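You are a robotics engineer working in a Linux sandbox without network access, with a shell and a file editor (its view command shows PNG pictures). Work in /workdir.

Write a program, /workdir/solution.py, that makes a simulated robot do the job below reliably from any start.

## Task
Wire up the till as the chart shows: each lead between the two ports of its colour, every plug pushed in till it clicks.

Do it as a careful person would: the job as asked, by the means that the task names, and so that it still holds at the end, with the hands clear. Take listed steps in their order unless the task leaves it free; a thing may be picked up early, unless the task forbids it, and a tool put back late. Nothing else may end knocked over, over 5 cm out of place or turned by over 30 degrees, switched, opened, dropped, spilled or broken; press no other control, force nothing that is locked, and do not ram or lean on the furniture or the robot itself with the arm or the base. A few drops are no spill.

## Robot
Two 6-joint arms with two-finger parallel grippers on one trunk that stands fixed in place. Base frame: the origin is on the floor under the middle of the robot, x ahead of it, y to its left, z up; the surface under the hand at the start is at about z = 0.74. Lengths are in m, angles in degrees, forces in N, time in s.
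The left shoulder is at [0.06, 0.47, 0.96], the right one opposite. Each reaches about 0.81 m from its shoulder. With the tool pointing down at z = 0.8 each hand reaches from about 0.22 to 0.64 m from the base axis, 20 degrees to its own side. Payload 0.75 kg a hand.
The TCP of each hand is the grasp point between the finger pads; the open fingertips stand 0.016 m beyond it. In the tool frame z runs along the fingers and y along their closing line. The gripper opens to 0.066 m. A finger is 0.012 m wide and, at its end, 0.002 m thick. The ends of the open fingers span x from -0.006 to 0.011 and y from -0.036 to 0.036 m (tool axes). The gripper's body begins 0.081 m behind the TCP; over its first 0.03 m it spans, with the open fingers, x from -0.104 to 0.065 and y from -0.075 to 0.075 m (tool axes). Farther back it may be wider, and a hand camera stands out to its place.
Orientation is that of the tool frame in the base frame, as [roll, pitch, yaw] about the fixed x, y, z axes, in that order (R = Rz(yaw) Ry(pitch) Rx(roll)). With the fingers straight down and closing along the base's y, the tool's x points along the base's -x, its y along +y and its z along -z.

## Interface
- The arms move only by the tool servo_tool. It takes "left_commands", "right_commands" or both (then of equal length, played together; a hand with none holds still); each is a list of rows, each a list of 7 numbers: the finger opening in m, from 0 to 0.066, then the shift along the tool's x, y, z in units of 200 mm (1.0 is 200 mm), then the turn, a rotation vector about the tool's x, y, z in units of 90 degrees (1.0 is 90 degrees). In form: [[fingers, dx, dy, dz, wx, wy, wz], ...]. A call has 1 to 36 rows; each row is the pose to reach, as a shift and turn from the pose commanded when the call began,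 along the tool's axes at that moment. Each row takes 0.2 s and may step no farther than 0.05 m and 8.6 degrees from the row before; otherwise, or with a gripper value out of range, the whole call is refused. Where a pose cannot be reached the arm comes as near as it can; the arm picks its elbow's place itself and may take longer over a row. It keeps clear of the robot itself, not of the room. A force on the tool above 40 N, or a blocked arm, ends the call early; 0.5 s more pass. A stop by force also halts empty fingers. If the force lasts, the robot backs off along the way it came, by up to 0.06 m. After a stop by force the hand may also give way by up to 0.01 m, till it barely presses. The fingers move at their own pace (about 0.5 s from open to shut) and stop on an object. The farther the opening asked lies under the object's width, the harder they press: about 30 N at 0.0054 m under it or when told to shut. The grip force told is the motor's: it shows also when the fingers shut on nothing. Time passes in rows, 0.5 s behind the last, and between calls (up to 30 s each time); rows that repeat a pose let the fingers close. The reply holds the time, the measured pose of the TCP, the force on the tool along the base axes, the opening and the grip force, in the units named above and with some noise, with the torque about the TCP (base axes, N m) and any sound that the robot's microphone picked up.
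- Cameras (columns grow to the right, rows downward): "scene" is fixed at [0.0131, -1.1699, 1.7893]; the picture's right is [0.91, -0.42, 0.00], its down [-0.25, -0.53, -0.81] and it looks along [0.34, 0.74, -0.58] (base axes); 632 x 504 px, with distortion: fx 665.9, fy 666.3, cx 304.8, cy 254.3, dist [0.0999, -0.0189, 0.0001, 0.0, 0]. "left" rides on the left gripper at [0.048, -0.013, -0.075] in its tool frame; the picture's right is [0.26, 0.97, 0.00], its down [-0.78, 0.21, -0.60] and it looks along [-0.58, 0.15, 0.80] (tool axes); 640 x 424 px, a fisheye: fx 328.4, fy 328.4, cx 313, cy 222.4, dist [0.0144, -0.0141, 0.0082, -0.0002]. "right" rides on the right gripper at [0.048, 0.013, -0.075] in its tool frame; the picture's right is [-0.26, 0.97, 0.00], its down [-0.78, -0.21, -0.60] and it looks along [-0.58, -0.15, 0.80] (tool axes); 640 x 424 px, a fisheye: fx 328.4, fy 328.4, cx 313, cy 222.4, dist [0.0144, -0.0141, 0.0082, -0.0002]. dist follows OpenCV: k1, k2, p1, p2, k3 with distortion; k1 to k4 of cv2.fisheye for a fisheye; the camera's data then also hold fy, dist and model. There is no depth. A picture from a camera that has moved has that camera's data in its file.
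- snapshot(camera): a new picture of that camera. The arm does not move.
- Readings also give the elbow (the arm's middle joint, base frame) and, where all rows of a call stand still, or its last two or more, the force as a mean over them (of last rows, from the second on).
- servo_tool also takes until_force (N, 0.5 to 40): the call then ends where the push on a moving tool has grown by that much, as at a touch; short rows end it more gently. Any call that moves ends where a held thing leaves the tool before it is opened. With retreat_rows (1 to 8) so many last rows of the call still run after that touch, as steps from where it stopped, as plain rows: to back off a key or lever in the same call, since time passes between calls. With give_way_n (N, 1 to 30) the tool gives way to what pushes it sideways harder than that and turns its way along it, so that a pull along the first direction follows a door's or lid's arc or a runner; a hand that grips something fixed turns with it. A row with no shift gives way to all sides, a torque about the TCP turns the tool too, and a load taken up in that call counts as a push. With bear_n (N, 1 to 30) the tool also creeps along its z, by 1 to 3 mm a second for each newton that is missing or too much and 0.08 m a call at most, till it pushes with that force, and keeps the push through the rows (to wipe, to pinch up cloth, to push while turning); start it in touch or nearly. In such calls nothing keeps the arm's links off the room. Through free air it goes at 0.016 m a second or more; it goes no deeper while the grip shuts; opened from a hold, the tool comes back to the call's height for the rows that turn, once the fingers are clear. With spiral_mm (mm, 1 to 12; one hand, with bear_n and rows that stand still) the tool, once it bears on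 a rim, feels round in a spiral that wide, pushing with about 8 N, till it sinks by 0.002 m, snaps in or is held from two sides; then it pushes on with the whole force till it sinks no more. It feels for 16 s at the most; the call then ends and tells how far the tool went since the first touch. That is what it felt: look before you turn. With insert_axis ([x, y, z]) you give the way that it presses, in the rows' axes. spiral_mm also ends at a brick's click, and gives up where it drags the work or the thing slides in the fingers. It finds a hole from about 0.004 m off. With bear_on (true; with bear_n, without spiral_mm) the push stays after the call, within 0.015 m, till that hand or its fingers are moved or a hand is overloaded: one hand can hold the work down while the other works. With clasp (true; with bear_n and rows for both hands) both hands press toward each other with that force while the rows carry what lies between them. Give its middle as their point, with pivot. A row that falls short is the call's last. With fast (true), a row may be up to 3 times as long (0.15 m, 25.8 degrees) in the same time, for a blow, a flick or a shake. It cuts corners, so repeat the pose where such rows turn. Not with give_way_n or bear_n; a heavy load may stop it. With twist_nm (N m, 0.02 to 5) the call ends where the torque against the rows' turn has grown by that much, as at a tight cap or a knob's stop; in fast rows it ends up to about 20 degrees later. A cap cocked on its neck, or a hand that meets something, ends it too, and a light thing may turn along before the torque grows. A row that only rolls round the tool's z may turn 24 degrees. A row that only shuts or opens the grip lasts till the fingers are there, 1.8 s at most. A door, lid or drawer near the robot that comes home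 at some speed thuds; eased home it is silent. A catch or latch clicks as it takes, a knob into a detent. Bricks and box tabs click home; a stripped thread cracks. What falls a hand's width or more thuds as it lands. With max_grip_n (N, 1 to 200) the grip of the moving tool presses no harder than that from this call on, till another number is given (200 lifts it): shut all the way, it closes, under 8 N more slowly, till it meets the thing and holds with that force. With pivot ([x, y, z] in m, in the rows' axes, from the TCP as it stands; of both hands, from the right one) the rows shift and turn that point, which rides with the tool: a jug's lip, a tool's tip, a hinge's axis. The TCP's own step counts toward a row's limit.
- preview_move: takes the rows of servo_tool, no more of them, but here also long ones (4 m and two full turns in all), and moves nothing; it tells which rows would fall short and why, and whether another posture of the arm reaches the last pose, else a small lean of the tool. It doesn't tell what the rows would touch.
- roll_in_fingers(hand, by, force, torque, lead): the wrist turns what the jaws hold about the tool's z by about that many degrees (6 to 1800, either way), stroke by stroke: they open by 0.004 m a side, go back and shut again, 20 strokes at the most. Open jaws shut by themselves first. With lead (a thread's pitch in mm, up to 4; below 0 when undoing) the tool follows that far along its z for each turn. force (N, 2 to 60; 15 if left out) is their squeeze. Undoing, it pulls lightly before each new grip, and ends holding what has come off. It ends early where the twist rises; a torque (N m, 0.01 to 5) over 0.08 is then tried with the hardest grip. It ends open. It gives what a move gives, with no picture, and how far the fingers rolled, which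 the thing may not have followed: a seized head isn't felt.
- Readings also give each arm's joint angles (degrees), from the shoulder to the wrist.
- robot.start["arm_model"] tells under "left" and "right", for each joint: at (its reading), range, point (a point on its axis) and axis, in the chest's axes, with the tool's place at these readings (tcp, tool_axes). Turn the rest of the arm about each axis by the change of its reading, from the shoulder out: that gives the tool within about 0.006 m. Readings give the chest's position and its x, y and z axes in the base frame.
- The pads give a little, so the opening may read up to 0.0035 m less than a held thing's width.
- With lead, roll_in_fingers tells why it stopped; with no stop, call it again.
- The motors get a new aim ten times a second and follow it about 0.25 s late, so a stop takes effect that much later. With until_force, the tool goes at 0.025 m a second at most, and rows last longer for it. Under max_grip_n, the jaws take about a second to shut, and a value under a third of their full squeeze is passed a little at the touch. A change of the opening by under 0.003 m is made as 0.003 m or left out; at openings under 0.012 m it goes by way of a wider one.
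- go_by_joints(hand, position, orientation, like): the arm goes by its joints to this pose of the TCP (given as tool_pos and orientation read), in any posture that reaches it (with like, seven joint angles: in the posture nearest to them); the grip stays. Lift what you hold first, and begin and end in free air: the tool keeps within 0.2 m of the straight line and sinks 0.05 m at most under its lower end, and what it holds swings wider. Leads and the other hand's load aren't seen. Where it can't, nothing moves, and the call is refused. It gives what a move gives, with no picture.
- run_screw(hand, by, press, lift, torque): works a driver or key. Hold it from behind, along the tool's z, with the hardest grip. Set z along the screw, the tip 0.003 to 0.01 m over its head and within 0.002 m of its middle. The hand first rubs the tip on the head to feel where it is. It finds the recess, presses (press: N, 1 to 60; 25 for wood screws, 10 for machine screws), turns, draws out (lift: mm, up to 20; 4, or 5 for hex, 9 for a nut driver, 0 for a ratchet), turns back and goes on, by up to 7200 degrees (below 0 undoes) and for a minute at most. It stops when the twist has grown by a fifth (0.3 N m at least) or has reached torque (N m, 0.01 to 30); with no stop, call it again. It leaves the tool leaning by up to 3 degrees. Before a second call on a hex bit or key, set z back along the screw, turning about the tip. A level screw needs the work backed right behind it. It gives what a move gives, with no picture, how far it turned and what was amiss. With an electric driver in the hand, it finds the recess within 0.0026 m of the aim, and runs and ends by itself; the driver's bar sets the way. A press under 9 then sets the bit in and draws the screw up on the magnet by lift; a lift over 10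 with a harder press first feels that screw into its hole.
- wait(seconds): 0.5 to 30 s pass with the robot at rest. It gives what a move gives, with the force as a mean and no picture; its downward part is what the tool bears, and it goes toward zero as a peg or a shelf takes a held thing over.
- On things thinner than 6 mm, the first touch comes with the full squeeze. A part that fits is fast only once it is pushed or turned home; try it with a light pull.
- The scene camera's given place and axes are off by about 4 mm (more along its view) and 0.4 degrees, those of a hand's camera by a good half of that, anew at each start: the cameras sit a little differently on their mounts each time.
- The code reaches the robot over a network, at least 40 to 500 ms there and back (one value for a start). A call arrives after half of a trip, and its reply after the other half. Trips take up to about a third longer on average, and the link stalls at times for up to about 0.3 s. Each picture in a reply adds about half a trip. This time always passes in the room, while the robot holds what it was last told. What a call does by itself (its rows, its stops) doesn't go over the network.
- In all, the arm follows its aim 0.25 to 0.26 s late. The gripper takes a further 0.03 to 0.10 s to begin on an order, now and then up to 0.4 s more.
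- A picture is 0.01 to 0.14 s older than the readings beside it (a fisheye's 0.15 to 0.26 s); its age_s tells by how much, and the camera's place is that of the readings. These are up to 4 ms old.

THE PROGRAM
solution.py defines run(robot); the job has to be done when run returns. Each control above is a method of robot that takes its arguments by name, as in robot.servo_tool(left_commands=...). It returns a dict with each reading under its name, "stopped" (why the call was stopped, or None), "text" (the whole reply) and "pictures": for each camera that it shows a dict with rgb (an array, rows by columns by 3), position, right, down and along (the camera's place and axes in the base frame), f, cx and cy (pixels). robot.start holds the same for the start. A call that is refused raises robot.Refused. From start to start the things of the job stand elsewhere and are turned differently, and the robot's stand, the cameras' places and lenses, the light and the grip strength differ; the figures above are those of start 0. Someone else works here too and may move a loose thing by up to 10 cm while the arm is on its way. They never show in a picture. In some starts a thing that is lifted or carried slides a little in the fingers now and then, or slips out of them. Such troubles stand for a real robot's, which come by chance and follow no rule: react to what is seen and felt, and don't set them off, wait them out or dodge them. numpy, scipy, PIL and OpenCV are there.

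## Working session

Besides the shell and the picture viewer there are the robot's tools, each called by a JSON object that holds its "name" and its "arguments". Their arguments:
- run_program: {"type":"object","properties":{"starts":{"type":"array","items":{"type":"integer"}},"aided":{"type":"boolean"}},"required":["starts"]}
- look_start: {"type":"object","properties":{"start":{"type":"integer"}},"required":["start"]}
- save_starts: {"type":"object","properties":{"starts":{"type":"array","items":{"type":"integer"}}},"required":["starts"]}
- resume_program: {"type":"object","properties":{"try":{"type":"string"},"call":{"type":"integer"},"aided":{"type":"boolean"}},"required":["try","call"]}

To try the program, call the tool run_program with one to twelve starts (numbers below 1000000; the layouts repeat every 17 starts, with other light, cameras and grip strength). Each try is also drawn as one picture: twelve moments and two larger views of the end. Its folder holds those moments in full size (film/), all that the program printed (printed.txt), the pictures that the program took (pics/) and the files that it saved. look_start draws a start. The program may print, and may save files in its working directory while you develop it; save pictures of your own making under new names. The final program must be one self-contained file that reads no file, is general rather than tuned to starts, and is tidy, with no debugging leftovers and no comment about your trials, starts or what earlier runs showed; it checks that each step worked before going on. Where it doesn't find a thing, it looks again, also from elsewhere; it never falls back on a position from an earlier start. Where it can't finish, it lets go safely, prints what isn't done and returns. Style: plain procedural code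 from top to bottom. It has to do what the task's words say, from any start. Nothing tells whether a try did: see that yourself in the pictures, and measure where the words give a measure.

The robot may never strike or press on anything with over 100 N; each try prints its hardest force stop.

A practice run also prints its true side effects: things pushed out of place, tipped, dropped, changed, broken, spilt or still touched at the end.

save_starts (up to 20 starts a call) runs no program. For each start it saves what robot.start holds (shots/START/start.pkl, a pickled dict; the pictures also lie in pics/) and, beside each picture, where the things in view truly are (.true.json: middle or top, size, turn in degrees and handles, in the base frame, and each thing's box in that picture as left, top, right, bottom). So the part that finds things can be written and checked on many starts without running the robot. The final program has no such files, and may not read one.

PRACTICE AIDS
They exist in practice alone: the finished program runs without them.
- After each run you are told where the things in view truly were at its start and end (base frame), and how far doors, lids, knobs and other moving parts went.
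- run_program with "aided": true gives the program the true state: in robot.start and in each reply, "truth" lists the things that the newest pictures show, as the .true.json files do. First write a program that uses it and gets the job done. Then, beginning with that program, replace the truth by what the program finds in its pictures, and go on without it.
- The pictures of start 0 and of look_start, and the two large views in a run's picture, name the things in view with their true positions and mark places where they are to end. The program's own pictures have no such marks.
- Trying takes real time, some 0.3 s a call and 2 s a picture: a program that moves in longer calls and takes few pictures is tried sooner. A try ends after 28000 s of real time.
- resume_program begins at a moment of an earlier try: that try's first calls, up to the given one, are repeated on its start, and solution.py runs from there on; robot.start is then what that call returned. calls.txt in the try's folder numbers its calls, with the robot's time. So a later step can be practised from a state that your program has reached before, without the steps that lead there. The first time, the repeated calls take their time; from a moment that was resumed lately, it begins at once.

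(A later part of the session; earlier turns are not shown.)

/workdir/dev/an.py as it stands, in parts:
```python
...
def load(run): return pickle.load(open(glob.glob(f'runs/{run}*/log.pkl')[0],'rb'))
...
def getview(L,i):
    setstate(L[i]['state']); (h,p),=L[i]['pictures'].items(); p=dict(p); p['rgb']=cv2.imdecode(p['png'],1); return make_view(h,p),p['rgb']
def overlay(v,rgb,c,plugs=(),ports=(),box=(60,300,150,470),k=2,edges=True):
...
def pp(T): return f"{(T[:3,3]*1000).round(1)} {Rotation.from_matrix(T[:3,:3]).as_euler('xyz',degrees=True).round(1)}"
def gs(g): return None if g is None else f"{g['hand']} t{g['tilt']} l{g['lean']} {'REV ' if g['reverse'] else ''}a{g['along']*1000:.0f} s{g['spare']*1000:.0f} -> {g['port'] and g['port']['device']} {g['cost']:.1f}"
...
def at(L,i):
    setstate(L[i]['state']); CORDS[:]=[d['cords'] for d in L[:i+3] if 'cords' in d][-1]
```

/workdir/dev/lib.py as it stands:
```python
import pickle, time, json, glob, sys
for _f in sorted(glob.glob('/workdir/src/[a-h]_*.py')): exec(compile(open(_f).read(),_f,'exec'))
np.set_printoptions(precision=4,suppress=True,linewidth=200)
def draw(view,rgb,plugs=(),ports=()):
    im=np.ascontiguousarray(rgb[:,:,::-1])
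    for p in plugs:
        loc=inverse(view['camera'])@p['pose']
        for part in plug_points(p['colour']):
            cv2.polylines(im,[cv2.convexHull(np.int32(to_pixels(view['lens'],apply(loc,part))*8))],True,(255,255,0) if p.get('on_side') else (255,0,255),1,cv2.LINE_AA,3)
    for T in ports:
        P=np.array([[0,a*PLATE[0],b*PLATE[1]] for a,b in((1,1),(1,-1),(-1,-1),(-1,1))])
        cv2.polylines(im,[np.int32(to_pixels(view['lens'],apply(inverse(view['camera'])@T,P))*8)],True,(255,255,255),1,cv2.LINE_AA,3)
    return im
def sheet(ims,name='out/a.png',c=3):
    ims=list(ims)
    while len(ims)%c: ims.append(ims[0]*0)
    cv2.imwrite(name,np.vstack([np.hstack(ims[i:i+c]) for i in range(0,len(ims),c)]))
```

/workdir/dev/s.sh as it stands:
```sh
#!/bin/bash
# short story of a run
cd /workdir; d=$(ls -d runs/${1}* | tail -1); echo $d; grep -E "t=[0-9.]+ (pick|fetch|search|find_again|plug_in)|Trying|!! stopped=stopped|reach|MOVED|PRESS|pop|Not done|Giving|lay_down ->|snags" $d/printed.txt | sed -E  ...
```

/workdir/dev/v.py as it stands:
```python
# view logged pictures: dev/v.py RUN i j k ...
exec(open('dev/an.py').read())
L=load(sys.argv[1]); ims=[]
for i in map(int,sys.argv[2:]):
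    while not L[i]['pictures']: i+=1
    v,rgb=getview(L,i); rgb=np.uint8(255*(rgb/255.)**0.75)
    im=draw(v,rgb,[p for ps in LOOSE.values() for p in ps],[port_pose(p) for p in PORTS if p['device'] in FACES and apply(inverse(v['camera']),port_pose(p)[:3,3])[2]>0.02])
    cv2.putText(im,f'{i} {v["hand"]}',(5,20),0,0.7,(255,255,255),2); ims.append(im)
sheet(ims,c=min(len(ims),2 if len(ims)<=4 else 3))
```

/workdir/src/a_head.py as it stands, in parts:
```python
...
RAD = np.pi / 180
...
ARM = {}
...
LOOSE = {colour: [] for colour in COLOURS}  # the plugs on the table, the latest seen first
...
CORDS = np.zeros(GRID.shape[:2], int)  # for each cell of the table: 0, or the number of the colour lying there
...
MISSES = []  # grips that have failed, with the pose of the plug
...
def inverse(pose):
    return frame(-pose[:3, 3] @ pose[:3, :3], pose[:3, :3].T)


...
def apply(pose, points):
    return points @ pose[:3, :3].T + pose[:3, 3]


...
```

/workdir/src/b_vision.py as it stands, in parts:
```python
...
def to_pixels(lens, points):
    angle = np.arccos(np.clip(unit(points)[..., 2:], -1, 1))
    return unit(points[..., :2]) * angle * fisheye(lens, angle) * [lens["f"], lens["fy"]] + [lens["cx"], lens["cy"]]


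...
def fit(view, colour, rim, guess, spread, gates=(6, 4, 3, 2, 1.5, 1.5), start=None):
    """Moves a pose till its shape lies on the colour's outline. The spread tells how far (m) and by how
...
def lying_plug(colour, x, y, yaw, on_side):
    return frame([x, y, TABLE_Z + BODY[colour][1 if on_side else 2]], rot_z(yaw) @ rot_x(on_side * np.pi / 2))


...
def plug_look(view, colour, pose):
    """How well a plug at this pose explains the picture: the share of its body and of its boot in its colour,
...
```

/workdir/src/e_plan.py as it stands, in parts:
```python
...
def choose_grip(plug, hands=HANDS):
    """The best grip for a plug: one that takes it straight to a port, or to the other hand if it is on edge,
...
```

{"name": "resume_program", "arguments": {"try": "045_start2", "call": 428, "aided": true}}

```text
start 2: the program ran to its end; ended at 1726 s after 371 calls; force stops 0; side effects: none; picture: runs/072_start2/film.png
truly, at the start (base frame, m): yellow lead middle [0.303, 0.096, 0.743]; yellow plug middle [0.338, -0.047, 0.746], turned -157.0 degrees; yellow plug middle [0.382, -0.028, 0.746], turned -157.0 degrees; red lead middle [0.325, 0.211, 0.744]; red plug middle [0.223, 0.107, 0.747], turned 145.0 degrees; red plug middle [0.263, 0.079, 0.748], turned 142.0 degrees; blue lead middle [0.324, -0.272, 0.745]; blue plug middle [0.211, -0.171, 0.747], turned 42.0 degrees; blue plug middle [0.248, -0.16, 0.749], turned 156.0 degrees; green lead middle [0.28, -0.256, 0.743]; green plug middle [0.346, -0.127, 0.746], turned -37.0 degrees; green plug middle [0.393, -0.163, 0.746], turned -39.0 degrees; till computer middle [0.54, -0.14, 0.868], turned -90.0 degrees; receipt printer middle [0.512, 0.083, 0.807], turned -95.0 degrees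; cash drawer middle [0.544, 0.341, 0.785], turned -79.0 degrees; counter scale middle [0.503, -0.384, 0.788], turned -92.0 degrees
truly, at the end (base frame, m): yellow lead middle [0.335, 0.068, 0.767]; yellow plug middle [0.402, 0.105, 0.785], turned -80.0 degrees; yellow plug middle [0.408, 0.226, 0.785], turned -76.0 degrees; red lead middle [0.347, -0.068, 0.771]; red plug middle [0.425, -0.14, 0.785], turned -90.0 degrees; red plug middle [0.407, 0.056, 0.785], turned -82.0 degrees; blue lead middle [0.307, -0.07, 0.763]; blue plug middle [0.412, 0.007, 0.784], turned -84.0 degrees; blue plug middle [0.423, -0.071, 0.785], turned 94.0 degrees; green lead middle [0.271, -0.246, 0.757]; green plug middle [0.424, -0.21, 0.784], turned -89.0 degrees; green plug middle [0.389, -0.325, 0.784], turned -93.0 degrees; counter scale middle [0.503, -0.384, 0.788], turned -92.0 degrees; till computer middle [0.54, -0.14, 0.868], turned -90.0 degrees; cash drawer middle [0.544, 0.341, 0.785], turned -79.0 degrees; receipt printer middle [0.511, 0.07, 0.807], turned -82.0 degrees
ilt 35.5 side False firm False w 0.0169
[286] t=1571.4 lay_down [-0.3 -0.  13.9] tilt 35.5 side False firm False w 0.0169
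[286]    choose_rest -> [ 330. -200.  747.] [  0.   0. -40.]
[293]    lay_down -> []
[293] t=1583.3 search red
[295] t=1587.3 pick red [ 310.3 -124.6  749.6] [3.9 4.7 3. ] right t25 l0 a9 s14 -> None 4.6
[297]    sight -> red [ 310.3 -124.2  748.1] [ 2.5  2.3 -1.1] rim 0.066 [([0.318, -0.123, 0.75], -91.0, 78), ([0.407, 0.056, 0.785], -81.0, 90)]
[300]    sight -> red [ 309.6 -124.3  749.9] [ 1.  12.3 -1.4] rim 0.055 [([0.318, -0.123, 0.75], -91.0, 78), ([0.407, 0.056, 0.785], -81.0, 90)]
[306]    check_load -> True [6.4 0.6 9. ] tilt 38.9 side False firm False w 0.012
[306]    pick -> right [6.4 0.6 9. ] tilt 38.9 side False firm True w 0.012
[306] t=1604.0 plug_in right till red room 20
[309]    check_load -> False [6.4 0.6 9. ] tilt 38.9 side False firm True w 0.012
[309]    plug_in -> False
[309] t=1609.3 lay_down [6.4 0.6 9. ] tilt 38.9 side False firm False w 0.012
[309]    choose_rest -> [ 370. -140.  747.] [0. 0. 0.]
[316]    lay_down -> ['red [ 351.7 -123.6  748. ] [ 0.1  6.9 12.5]']
[316] t=1619.3 pick red [ 351.7 -123.6  748. ] [ 0.1  6.9 12.5] right t35 l-10 a-4 s8 -> till 1.6
[318]    sight -> red [ 350.4 -119.6  748.3] [ 1.9  8.  17.9] rim 0.056 [([0.358, -0.119, 0.749], -71.0, 82), ([0.407, 0.056, 0.785], -82.0, 90)]
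[321]    sight -> red [ 349.8 -119.9  749. ] [ 1.   7.2 18.5] rim 0.060 [([0.358, -0.119, 0.749], -71.0, 82), ([0.407, 0.056, 0.785], -82.0, 90)]
[327]    check_load -> True [ 6.1  0.5 10. ] tilt 30.1 side False firm False w 0.0118
[327]    pick -> right [ 6.1  0.5 10. ] tilt 30.1 side False firm True w 0.0118
[327] t=1633.5 plug_in right till red room 21
[330]    check_load -> True [ 5.8  0.3 10.7] tilt 28.8 side False firm True w 0.0118
[330]    check_port -> True [ 431.3 -141.8  786. ] [0.  0.  0.1] tip [-40.2  -0.3   5.2]
[332]    check_load -> True [ 5.9  0.3 10.9] tilt 29.3 side False firm True w 0.0118
[332]    check_port -> True [ 431.2 -141.6  786.4] [0.  0.  0.5] tip [-26.2   0.7   0.9]
[344]    TOUCH till red right 3.5,-0.8,-0.5(2.4) => False
   [347] !! stopped=None heard=snap []
[347]    PRESS till red right 6.9(-1) 10.0(-1) 11.9(-1) [11.9 -0.7 -0.7] [ 1. -3. -0.] 10 => True
          TRUE depth 9.0 y 0.0 z 0.785 plug yaw 0.0 tilt 89 dev [0.54, -0.14] 0.0
[353]    plug_in -> True
[371]    inspect -> [True, True, True, True, True, True, True, True]
[True, True, True, True, True, True, True, True]
```

```bash
cd /workdir && grep -vE "check_port|TOUCH|TRUE|  sight ->" runs/072_start2/printed.txt | head -95 | cut -c1-200
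```

```text
[0] t=897.6 pick blue SIDE [ 269.5 -131.2  748.4] [ 90.1  -0.3 -55. ] left t20 l-20 a-45 s14 -> None 2.2
Trying again: the blue plug is not where it was.
[3] t=910.0 fetch red
[3]    choose_stretch -> red [283.6 220.4 745.5] [  0.    0.  -99.7] left t15 l0 a-22 s14 -> None 4.8 along 0.862
[5]    choose_stretch -> red [214.2 243.8 745.5] [   0.     0.  -145.2] left t15 l0 a-22 s14 -> None 4.8 along 0.733
[14] t=930.5 lay_down [-19.   -0.   19.7] tilt 15.1 side False firm False w 0.0027
[14]    choose_rest -> [350. -60. 747.] [  0.   0. -60.]
[21]    lay_down -> []
[21]    fetch -> []
Trying again: the red lead had to be moved first.
[21] t=944.3 search red
[63] t=1058.0 pick blue SIDE [ 283.6 -145.4  747.8] [ 93.9  -2.5 -46.8] left t25 l-20 a-45 s14 -> None 2.1
[73]    choose_meeting -> [ 290. -140.  870.] [60. 40.  0.]
[76]    sight_in_air -> right [ 287.  -139.1  868.5] [73.8 41.7 -1.3] [-4.2 -1.7 -0.  14.5 -0.3 -2.3] [([0.408, 0.038, 0.784], -97.0, 92), ([0.294, -0.137, 0.87], 21.0, 48)]
[78]    sight_in_air -> right [ 286.6 -138.6  868.9] [72.7 41.  -3.3] [-0.6  0.2 -0.4  0.2 -1.6  0.2] [([0.408, 0.038, 0.784], -97.0, 92), ([0.294, -0.137, 0.871], 20.0, 48)]
[87]    check_load -> True [1.9 0.7 7. ] tilt 16.6 side False firm False w 0.016
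[87]    pick -> right [1.9 0.7 7. ] tilt 16.6 side False firm True w 0.016
[87] t=1099.7 plug_in right till blue room 23
[91]    check_load -> True [1.4 0.3 7.5] tilt 15.9 side False firm True w 0.016
[93]    check_load -> True [1.8 0.6 6.8] tilt 16.3 side False firm True w 0.016
   [108] !! stopped=None heard=snap []
[108]    PRESS till blue right 5.0(0) 7.1(-0) 9.2(-1) [ 9.2 -0.5 -0.5] [ 1. -7. -1.] 11 => True
[114]    plug_in -> True
[114] t=1154.3 fetch red
[114]    choose_stretch -> red [210.8 187.8 745.5] [ 0.   0.  -4.6] left t35 l0 REV a-22 s14 -> None 5.7 along 0.111
[117]    choose_stretch -> red [202.  124.5 745.5] [  0.    0.  -15.2] left t45 l0 REV a-22 s8 -> None 6.9 along 0.076
   [120] !! stopped=None heard=None ["left hand out of reach, approached as far as the arm can: row 12 (row 12: the arm would meet the robot's body; short by 0.007 m and 8.0 degrees)"]
Trying again: the left arm was held up.
[122] t=1179.4 fetch red
[122]    choose_stretch -> red [263.9  93.2 745.5] [  0.    0.  -69.7] left t-20 l0 a-22 s14 -> None 5.5 along 0.435
[124]    choose_stretch -> red [250.7 156.4 745.5] [  0.    0.  -38.1] left t-20 l0 a-22 s14 -> None 5.5 along 0.301
[132] t=1207.3 lay_down [-18.1   0.    5.6] tilt -19.9 side False firm False w 0.0023
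[132]    choose_rest -> [ 330. -100.  747.] [  0.   0. -60.]
[141]    lay_down -> ['red [185.8  12.8 748.2] [   3.6    0.8 -105.8]']
[141]    fetch -> ['red [185.8  12.8 748.2] [   3.6    0.8 -105.8]']
Trying again: the red lead had to be moved first.
[141] t=1221.6 pick red [185.8  12.8 748.2] [   3.6    0.8 -105.8] left t25 l-30 a-4 s8 -> None 6.4
Trying again: the left hand cannot take the red plug well.
[143] t=1227.7 fetch red
[143]    choose_stretch -> red [212.4  14.1 745.5] [   0.     0.  -132.2] left t45 l0 a-22 s8 -> None 7.7 along 0.041
[145]    choose_stretch -> red [236.9 171.2 745.5] [  0.    0.  -30.2] left t-20 l-10 a-22 s14 -> None 6.2 along 0.291
Trying again: the fingers did not shut on the red lead alone.
[155] t=1265.8 pick red [184.4  13.7 748.9] [  12.8   -0.6 -105.2] left t15 l-30 a-22 s8 -> None 7.9
Trying again: the left hand cannot take the red plug well.
[157] t=1272.3 pick red [187.6  16.6 754.3] [  10.5    2.7 -106.3] left t30 l-30 a-9 s14 -> None 15.3
    caught_cord
Trying again: the fingers did not shut on the red lead alone.
[174] t=1304.4 pick red [186.9  12.5 751. ] [   4.3    0.9 -100.8] left t25 l-30 a-4 s8 -> None 9.9
    caught_cord
[187]    check_load -> True [ 8.6  0.7 22. ] tilt 157.9 side False firm False w 0.012
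[187]    pick -> left [ 8.6  0.7 22. ] tilt 157.9 side False firm False w 0.012
[187] t=1334.9 lay_down [ 8.6  0.7 22. ] tilt 157.9 side False firm False w 0.012
[187]    choose_rest -> [330. -20. 747.] [  0.   0. -40.]
[197]    lay_down -> ['red [332.    4.4 748.6] [ 5.8 -0.4 22.8]']
[197] t=1358.3 pick red [332.    4.4 748.6] [ 5.8 -0.4 22.8] right t30 l0 a-4 s14 -> till 9.1
Trying again: the red plug is not where it was.
[201] t=1380.1 pick red [344.5  21.8 744.6] [-12.   -0.5  46.2] right t25 l0 a3 s14 -> till 0.5
Trying again: the red plug is not where it was.
[203] t=1383.8 search red
[205] t=1387.7 pick red [338.1  18.  750.6] [ 9.8 -2.9 43.9] right t25 l-20 a-9 s8 -> till 5.5
Trying again: the red plug is not where it was.
[212] t=1401.2 search red
[214] t=1404.0 pick red [337.7  17.9 750.7] [10.7 -3.3 43.5] left t15 l0 a-22 s14 -> None 6.7
Trying again: the red plug is not where it was.
[223] t=1436.5 search red
[226] t=1446.2 fetch red
[226]    choose_stretch -> red [277.1  19.6 745.5] [ 0.   0.  69.4] left t10 l0 a-22 s14 -> None 5.0 along 0.055
[229]    choose_stretch -> red [316.8  49.6 745.5] [  0.   0. -49.] left t15 l0 a-22 s8 -> None 5.3 along 0.074
Trying again: the red cord is not where it was.
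[231] t=1465.3 fetch red
[231]    choose_stretch -> red [229.5 -98.6 745.5] [ 0.   0.  37.2] left t30 l0 REV a-22 s14 -> None 6.5 along 3.684
[233]    choose_stretch -> red [296.5  40.8 745.5] [   0.     0.  -166.5] left t20 l0 REV a-22 s14 -> None 14.4 along 0.069
[243] t=1493.2 lay_down [27.8  0.   5.4] tilt -159.4 side False firm False w 0.0034
[243]    choose_rest -> [310. 100. 747.] [ 0.  0. 60.]
[250]    lay_down -> ['red [317.4   2.3 751.2] [ 2.5  1.4 25.1]']
[250]    fetch -> ['red [317.4   2.3 751.2] [ 2.5  1.4 25.1]']
Trying again: the red lead had to be moved first.
[250] t=1505.5 pick red [317.4   2.3 751.2] [ 2.5  1.4 25.1] right t20 l0 a3 s14 -> till 1.3
Trying again: the right hand cannot take the red plug well.
[253] t=1516.9 pick red [316.1   1.8 750.1] [-7.1 -0.7 14.9] right t20 l-10 a3 s14 -> till 11.6
    caught_cord
[263]    check_load -> True [ 6.4  0.2 13.1] tilt 21.7 side False firm False w 0.0122
[263]    pick -> right [ 6.4  0.2 13.1] tilt 21.7 side False firm False w 0.0122
[263] t=1535.5 lay_down [ 6.4  0.2 13.1] tilt 21.7 side False firm False w 0.0122
[263]    choose_rest -> [ 330. -140.  747.] [  0.   0. -20.]
   [270] !! stopped=None heard=None ["right hand out of reach, approached as far as the arm can: row 1 (row 1: the arm can't take that pose from this posture; short by 0.0 m and 3.0 degrees)"]
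Trying again: the right arm was held up.
[272] t=1549.6 search red
[274] t=1552.2 pick red [ 333.1 -128.6  746.4] [-12.8  -1.6  -7.9] right t25 l10 a3 s14 -> till 1.7
[286]    check_load -> False [-0.3 -0.  13.9] tilt 35.5 side False firm False w 0.0169
[286]    pick -> right [-0.3 -0.  13.9] tilt 35.5 side False firm False w 0.0169
[286] t=1571.4 lay_down [-0.3 -0.  13.9] tilt 35.5 side False firm False w 0.0169
[286]    choose_rest -> [ 330. -200.  747.] [  0.   0. -40.]
[293]    lay_down -> []
[293] t=1583.3 search red
```

```bash
cd /workdir && python dev/v.py 072 3 21 117 124 141 145 197 203 226
```

```text
(no output)
```

View /workdir/out/a.png

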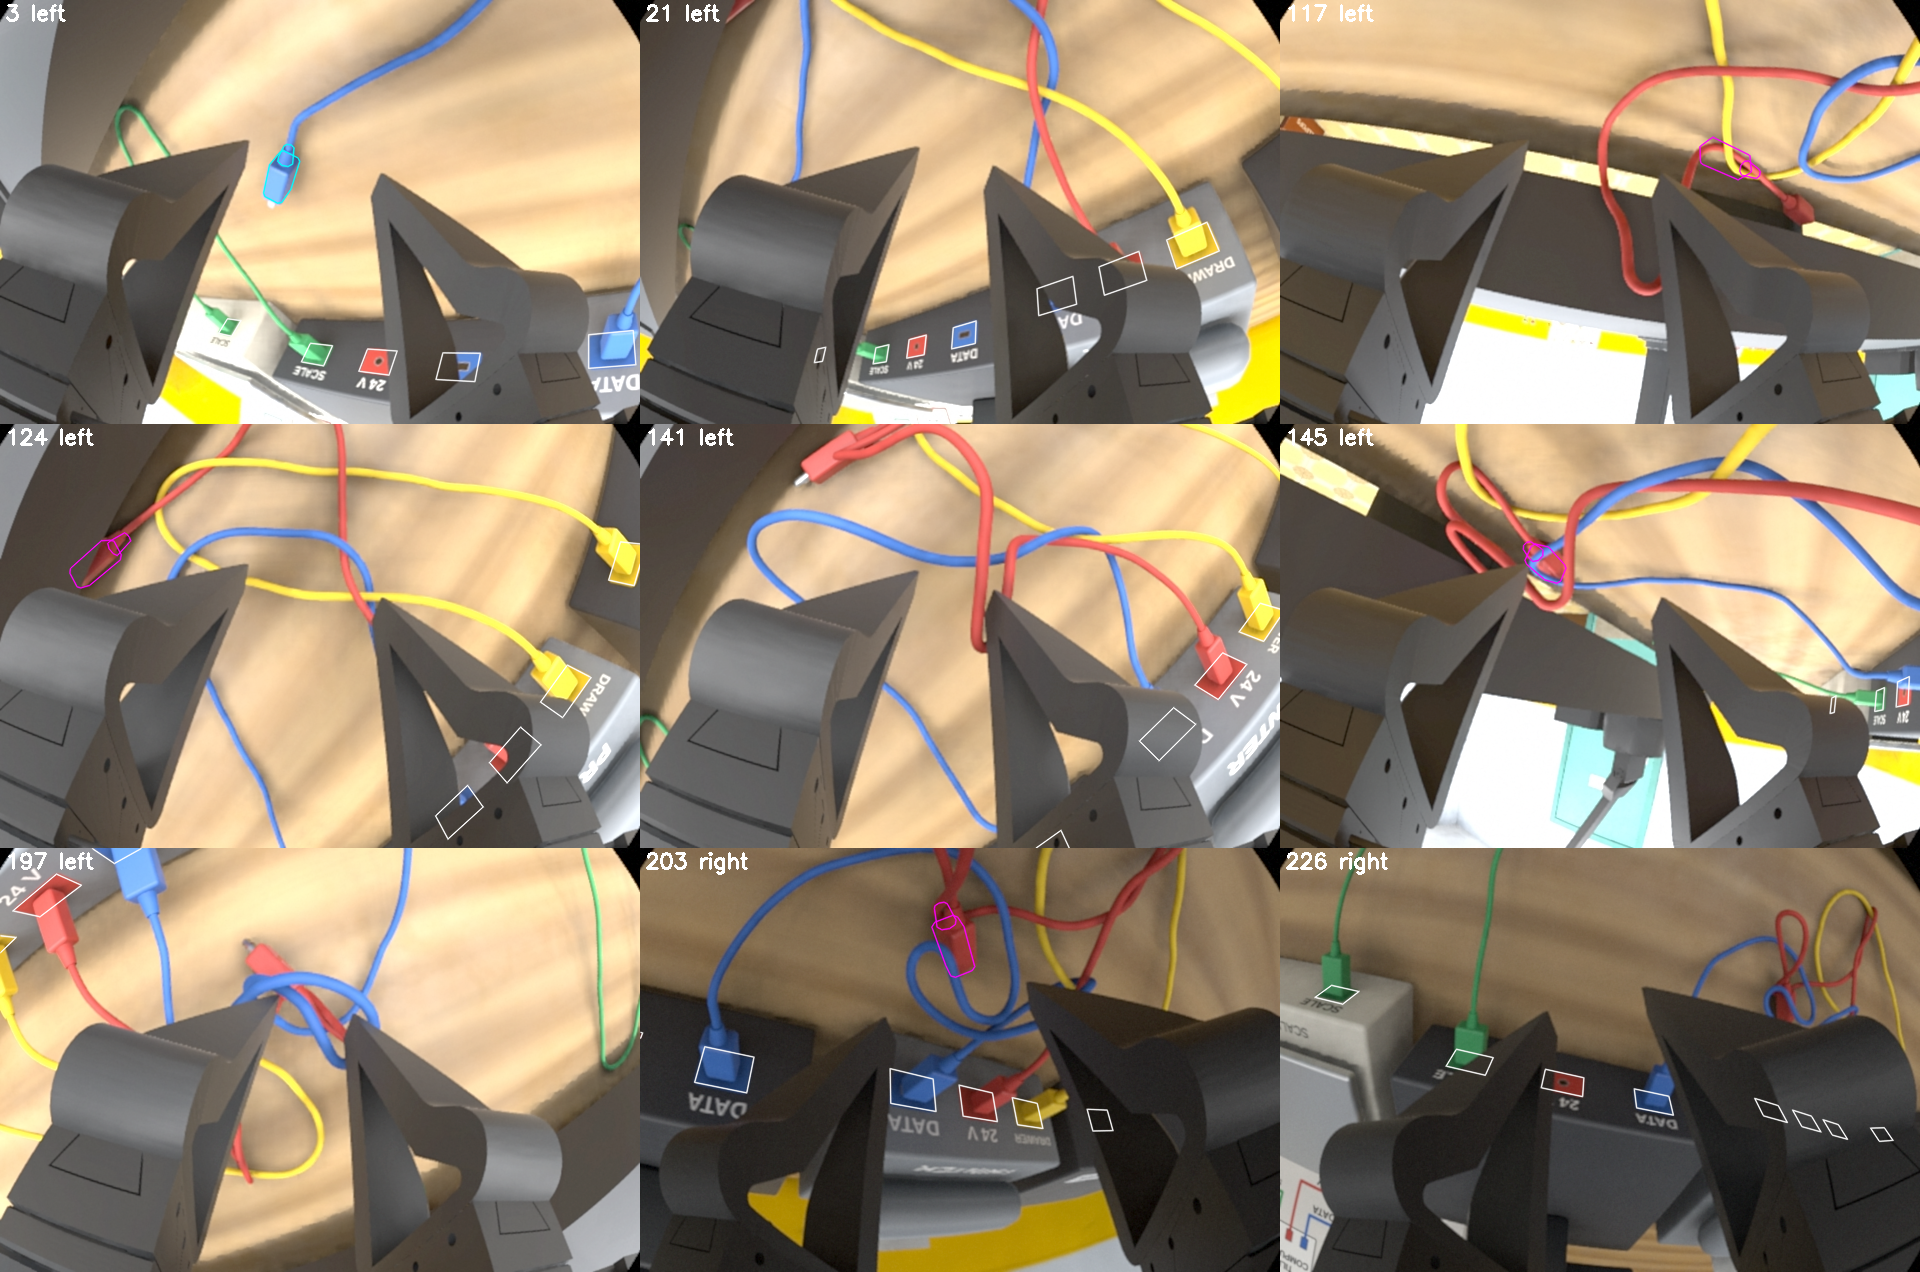

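```bash
cd /workdir && cat > dev/t75.py <<'E'
exec(open('dev/an.py').read())
L=load('072'); ims=[]
for i,c in ((3,'blue'),(200,'red'),(203,'red'),(212,'red')):
    while not L[i]['pictures']: i+=1
    v,rgb=getview(L,i); p=LOOSE[c][0]
    pose,rim=fit(v,c,plug_rim,p['pose'],(0.003,0.003,0.003,3,3,3),(10,7,4,3,2,1.5))
    print(i,rim,plug_look(v,c,pose)[:2],pp(pose),pp(p['pose']))
    u,w=np.int32(to_pixels(v['lens'],apply(inverse(v['camera']),pose[:3,3])))
    box=(w-55,w+45,u-45,u+45)
    a=overlay(v,rgb,c,[pose],box=box,k=4)
    m=cv2.resize(np.uint8(v['mask'][c][box[0]:box[1],box[2]:box[3]])*255,None,fx=4,fy=4,interpolation=0)
    ims.append(np.vstack([a,np.dstack([m]*3)]))
    if c=='blue':
      hsv=cv2.cvtColor(np.float32(rgb*ARM['left']['gain'])/255,cv2.COLOR_RGB2HSV); print(np.float64(hsv[w,u+4:u+20]).round(2).tolist())
cv2.imwrite('out/a.png',np.hstack(ims))
E
python dev/t75.py; dev/s.sh 045_start2 0 430 | grep -E "pick|plug_in" | head -20
```

```text
3 0.0405655027679925 (np.float64(0.8212147134302823), np.float64(0.8314606741573034)) [ 268.9 -132.   749.2] [ 80.    0.2 -57.2] [ 269.5 -131.2  748.4] [ 90.1  -0.3 -55. ]
[[207.63, 0.51, 0.96], [208.12, 0.51, 0.96], [209.34, 0.52, 0.96], [212.23, 0.56, 0.96], [215.89, 0.59, 0.92], [219.4, 0.59, 0.83], [223.06, 0.55, 0.69], [227.58, 0.42, 0.6], [237.13, 0.28, 0.56], [245.73, 0.24, 0.54], [251.43, 0.2, 0.52], [266.68, 0.15, 0.49], [348.59, 0.12, 0.49], [25.35, 0.26, 0.55], [29.86, 0.37, 0.6], [32.02, 0.42, 0.61]]
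201 0.004528502472318997 (np.float64(0.43218689162881246), np.float64(0.9257142857142857)) [335.2   4.5 751.8] [ 5.9  0.6 24.2] [332.    4.4 748.6] [ 5.8 -0.4 22.8]
203 0.022799217320714254 (np.float64(0.9497936726272352), np.float64(0.9907834101382489)) [343.6  24.1 741.8] [-11.5   6.5  52.5] [344.5  21.8 744.6] [-12.   -0.5  46.2]
[26] pick yellow [374.8 -28.2 748.8] [-1.9 -0.8 -66.8] left t25 l10 a-4 s14 -> cash drawer 0.7
[36] plug_in left cash drawer yellow room 21
[66] pick blue [203.1 -171. 746.6] [-0.1 -0.3 131.2] right t35 l10 a-9 s8 -> printer 1.9
[77] plug_in right printer blue room 8
[109] pick green [388. -167.6 744.8] [-1.2 -2.8 53.8] right t15 l-10 a-4 s14 -> scale 0.9
[120] plug_in right scale green room 7
[145] pick red [216.4 107.8 746.2] [-0.4 -0.5 -125.5] left t25 l-10 a-4 s14 -> printer 0.7
[148] pick red [185.2 119.3 750.5] [-1. 1.2 -85. ] left t10 l-44 a-4 s8 -> None 6.7
[164] pick green [337.1 -126.2 746.4] [3. 3.6 49. ] right t15 l0 a3 s14 -> till 0.7
[167] pick green [315.1 -159.8 746.7] [-1.8 6. 33. ] right t10 l0 a-4 s14 -> till 0.3
[177] plug_in right till green room 23
[203] pick red [183.4 119.1 748.8] [-0.9 1. -84.5] left t15 l38 REV a-4 s8 -> None 7.5
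[215] pick red [183. 115.7 748.8] [-0.2 -0.3 -83.9] left t0 l-38 a3 s8 -> None 7.8
[225] pick red [181.8 118. 749.1] [-0.4 1.4 -86.1] left t15 l-44 a3 s8 -> None 8.2
[240] pick yellow [318.5 17.1 746.6] [2.4 1.8 -61.4] left t20 l10 a9 s14 -> None 5.2
[258] pick yellow [322.7 16.7 748.1] [-2.2 -0.4 -59.1] left t20 l10 a-4 s14 -> printer 1.3
[276] pick yellow [351.1 85.4 747.9] [-0.9 0.9 -38.6] left t20 l0 a-4 s14 -> printer 0.1
[288] plug_in left printer yellow room 21
[316] pick blue SIDE [335.6 -65.7 749.7] [76.8 -0.2 -16. ] right t0 l0 a9 s14 -> None 4.4
[335] pick blue SIDE [342.8 -91.9 747.3] [90.9 -1.9 -36.4] right t0 l0 a-4 s14 -> None 3.5Traceback (most recent call last):
  File "/workdir/dev/t75.py", line 5, in <module>
    v,rgb=getview(L,i); p=LOOSE[c][0]
                          ~~~~~~~~^^^
IndexError: list index out of range
```

View /workdir/out/a.png

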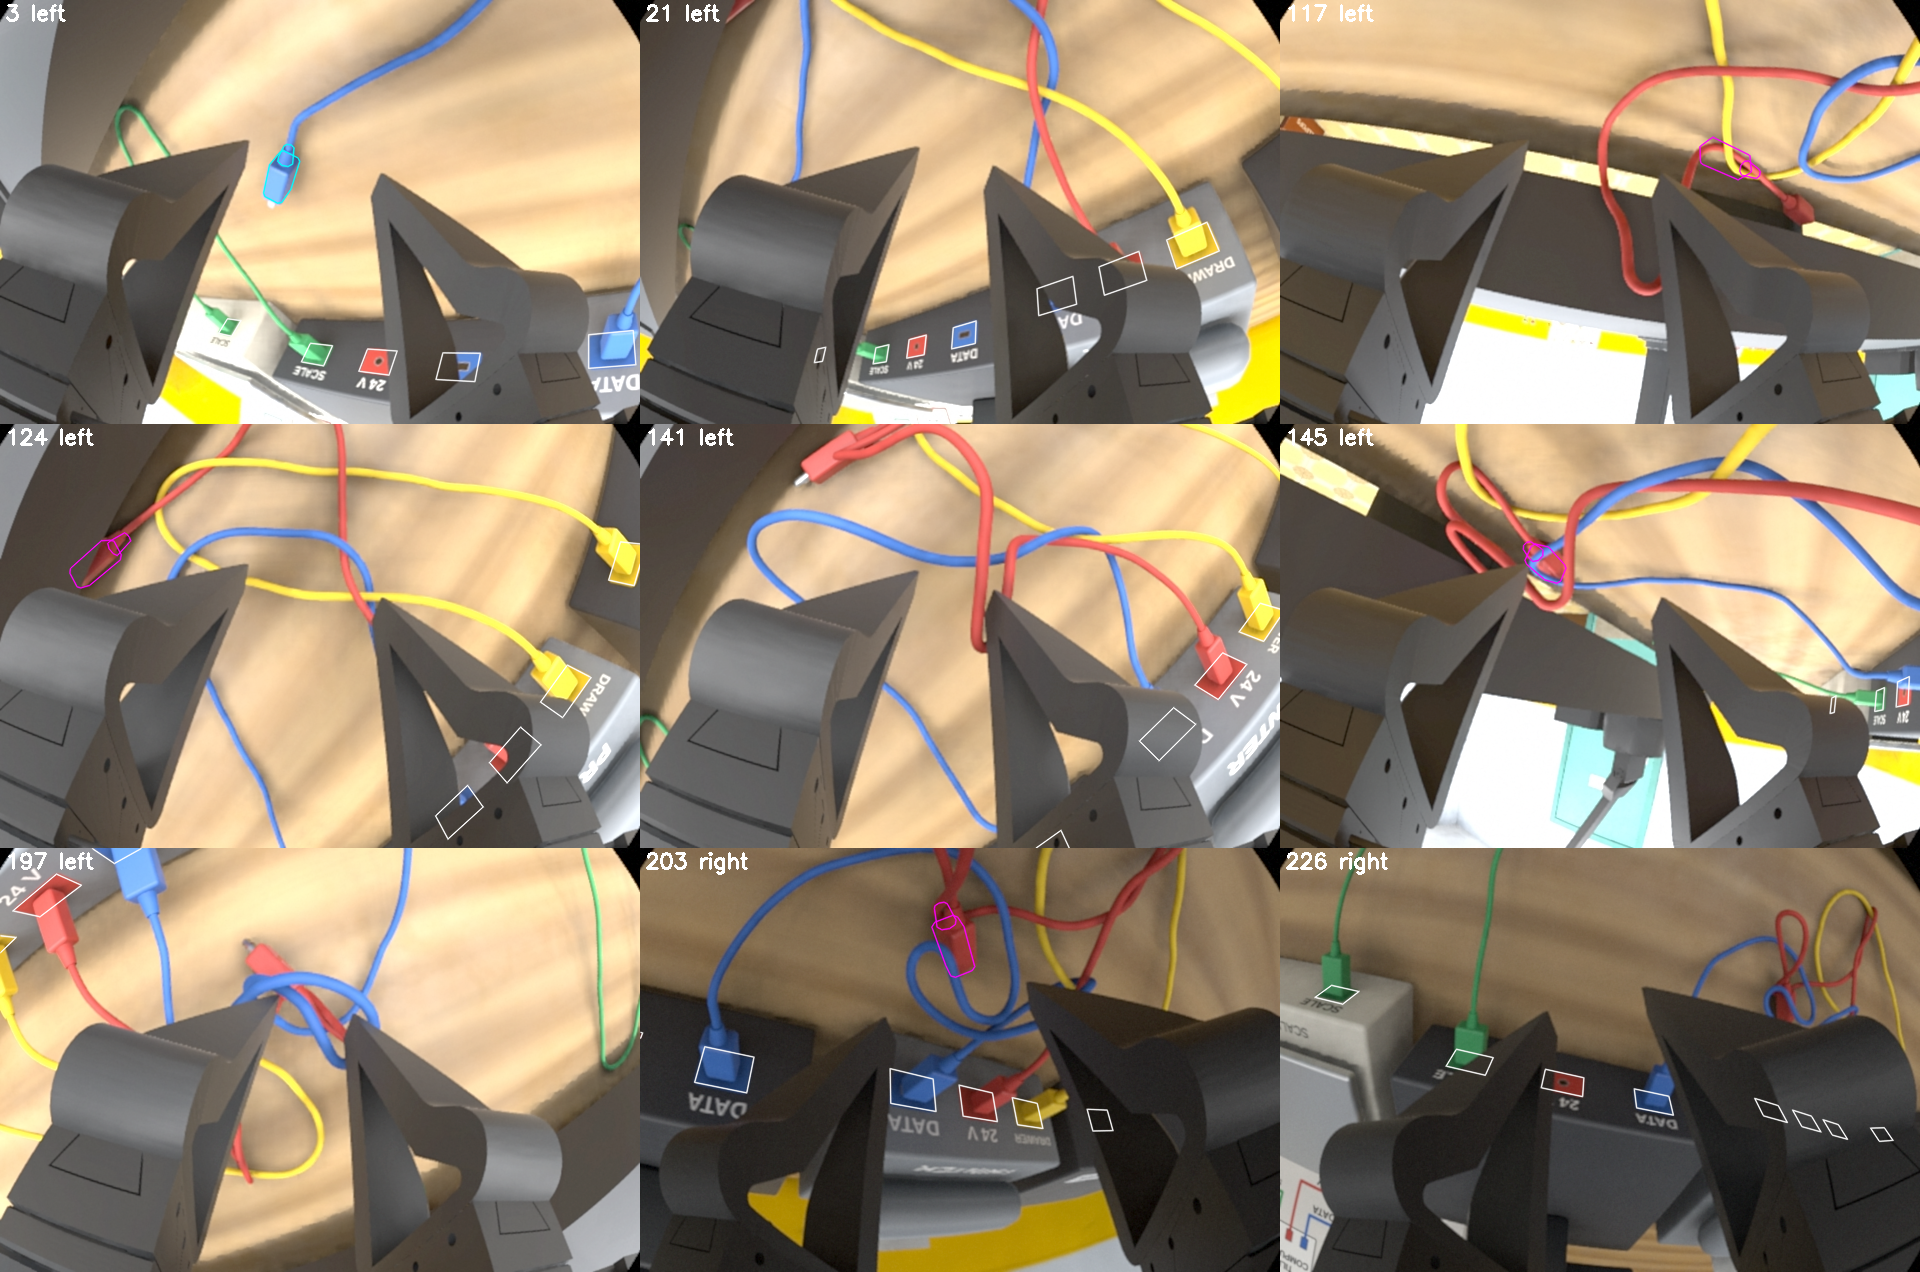

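```bash
cd /workdir && cat > dev/t76.py <<'E'
exec(open('dev/an.py').read())
L=load('045_start2'); at(L,429); CORDS[:]=0; MISSES.clear()
for c in LOOSE: LOOSE[c]=[]
for y in (0.0,0.12,0.25):
  for x in (0.165,0.18,0.195):
    row=[]
    for yaw in (-135,-90,180,90):
        g=choose_grip({'colour':'red','on_side':False,'pose':lying_plug('red',x,y,yaw*RAD,False)})
        row.append('%-40s'%(gs(g) or '-').replace(' -> ',' ').replace('None',''))
    print(y,x,*row,flush=True)
E
python dev/t76.py; dev/s.sh 045_start2 140 240; grep -E "^\[(14[5-9]|15[0-9]|16[0-4])\]" runs/045_start2/printed.txt | cut -c1-220
```

```text
0.0 0.165 left t45 l-20 a-22 s8  7.6               -                                        right t45 l0 a-9 s14 till 1.1            -                                       
0.0 0.18 left t45 l-10 a-22 s14  6.1              -                                        right t40 l0 a-4 s14 till 0.3            -                                       
0.0 0.195 left t40 l-10 a-4 s14  4.7               left t15 l-30 a-4 s8  5.6                right t25 l0 a-4 s14 till 0.0            right t15 l30 a-4 s8  5.6               
0.12 0.165 left t45 l-20 a-22 s8  7.7               -                                        left t45 l0 a-9 s14  4.8                 -                                       
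0.12 0.18 left t45 l-20 a-9 s8  6.1                -                                        right t25 l-20 a-9 s8 till 2.6           -                                       
0.12 0.195 left t45 l-10 a-4 s14  4.8               left t15 l-30 a-4 s8  5.6                right t20 l-20 a-4 s8 till 1.5           left t0 l30 a-4 s8  5.9                 
0.25 0.165 left t45 l-30 a-22 s8  7.7               -                                        left t30 l0 a-22 s14  5.6                -                                       
0.25 0.18 left t45 l-20 a-9 s8  6.2                -                                        left t30 l0 a-9 s14  4.4                 -                                       
0.25 0.195 left t45 l-10 a-4 s14  4.8               left t15 l-30 a-4 s8  5.6                left t20 l0 a-4 s14  3.7                 left t0 l30 a-4 s8  5.9                 
runs/045_start2
[145] pick red [216.4 107.8 746.2] [-0.4 -0.5 -125.5] left t25 l-10 a-4 s14 -> printer 0.7
  X the red plug is not where it was.
[148] pick red [185.2 119.3 750.5] [-1. 1.2 -85. ] left t10 l-44 a-4 s8 -> None 6.7
 [157] !! stopped=stopped in row 3 (left hand): the held thing left the tool; the commanded pose is now the measured one heard=None ['stopped in row 3
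  X the left arm was held up.
[160] search yellow
[164] pick green [337.1 -126.2 746.4] [3. 3.6 49. ] right t15 l0 a3 s14 -> till 0.7
  X the green plug is not where it was.
[167] pick green [315.1 -159.8 746.7] [-1.8 6. 33. ] right t10 l0 a-4 s14 -> till 0.3
[177] plug_in right till green room 23
[197] PRESS till green right 4.1(3.0) 5.6(5.0) 7.7(5.0) 9.3(5.0) [9.3 -0.3 -0.4] [-0. -5. -1.] 9 => True
[203] pick red [183.4 119.1 748.8] [-0.9 1. -84.5] left t15 l38 REV a-4 s8 -> None 7.5
 [212] !! stopped=stopped in row 3 (left hand): the held thing left the tool; the commanded pose is now the measured one heard=None ['stopped in row 3
  X the left arm was held up.
[215] pick red [183. 115.7 748.8] [-0.2 -0.3 -83.9] left t0 l-38 a3 s8 -> None 7.8
 [222] !! stopped=stopped in row 2 (left hand): the held thing left the tool; the commanded pose is now the measured one heard=None ['stopped in row 2
  X the left arm was held up.
[225] pick red [181.8 118. 749.1] [-0.4 1.4 -86.1] left t15 l-44 a3 s8 -> None 8.2
  X the fingers did not shut on the red lead alone.
[236] search yellow
[240] pick yellow [318.5 17.1 746.6] [2.4 1.8 -61.4] left t20 l10 a9 s14 -> None 5.2
  X the fingers did not shut on the yellow lead alone.
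[145]    plug_in -> True
[145] t=366.9 pick red [216.4 107.8 746.2] [  -0.4   -0.5 -125.5] left t25 l-10 a-4 s14 -> printer 0.7
[148] t=375.8 pick red [185.2 119.3 750.5] [ -1.    1.2 -85. ] left t10 l-44 a-4 s8 -> None 6.7
[150]    sight -> red [184.1 119.2 749.7] [ -0.3   1.4 -84.7] rim 0.085 [([0.188, 0.117, 0.747], -173.0, 90), ([0.243, 0.107, 0.747], 178.0, 88)]
[152]    sight -> red [183.4 119.1 748.8] [ -0.9   1.  -84.5] rim 0.081 [([0.188, 0.117, 0.747], -173.0, 90), ([0.243, 0.107, 0.747], 178.0, 88)]
[160] t=394.7 search yellow
[164] t=404.8 pick green [ 337.1 -126.2  746.4] [ 3.   3.6 49. ] right t15 l0 a3 s14 -> till 0.7
```

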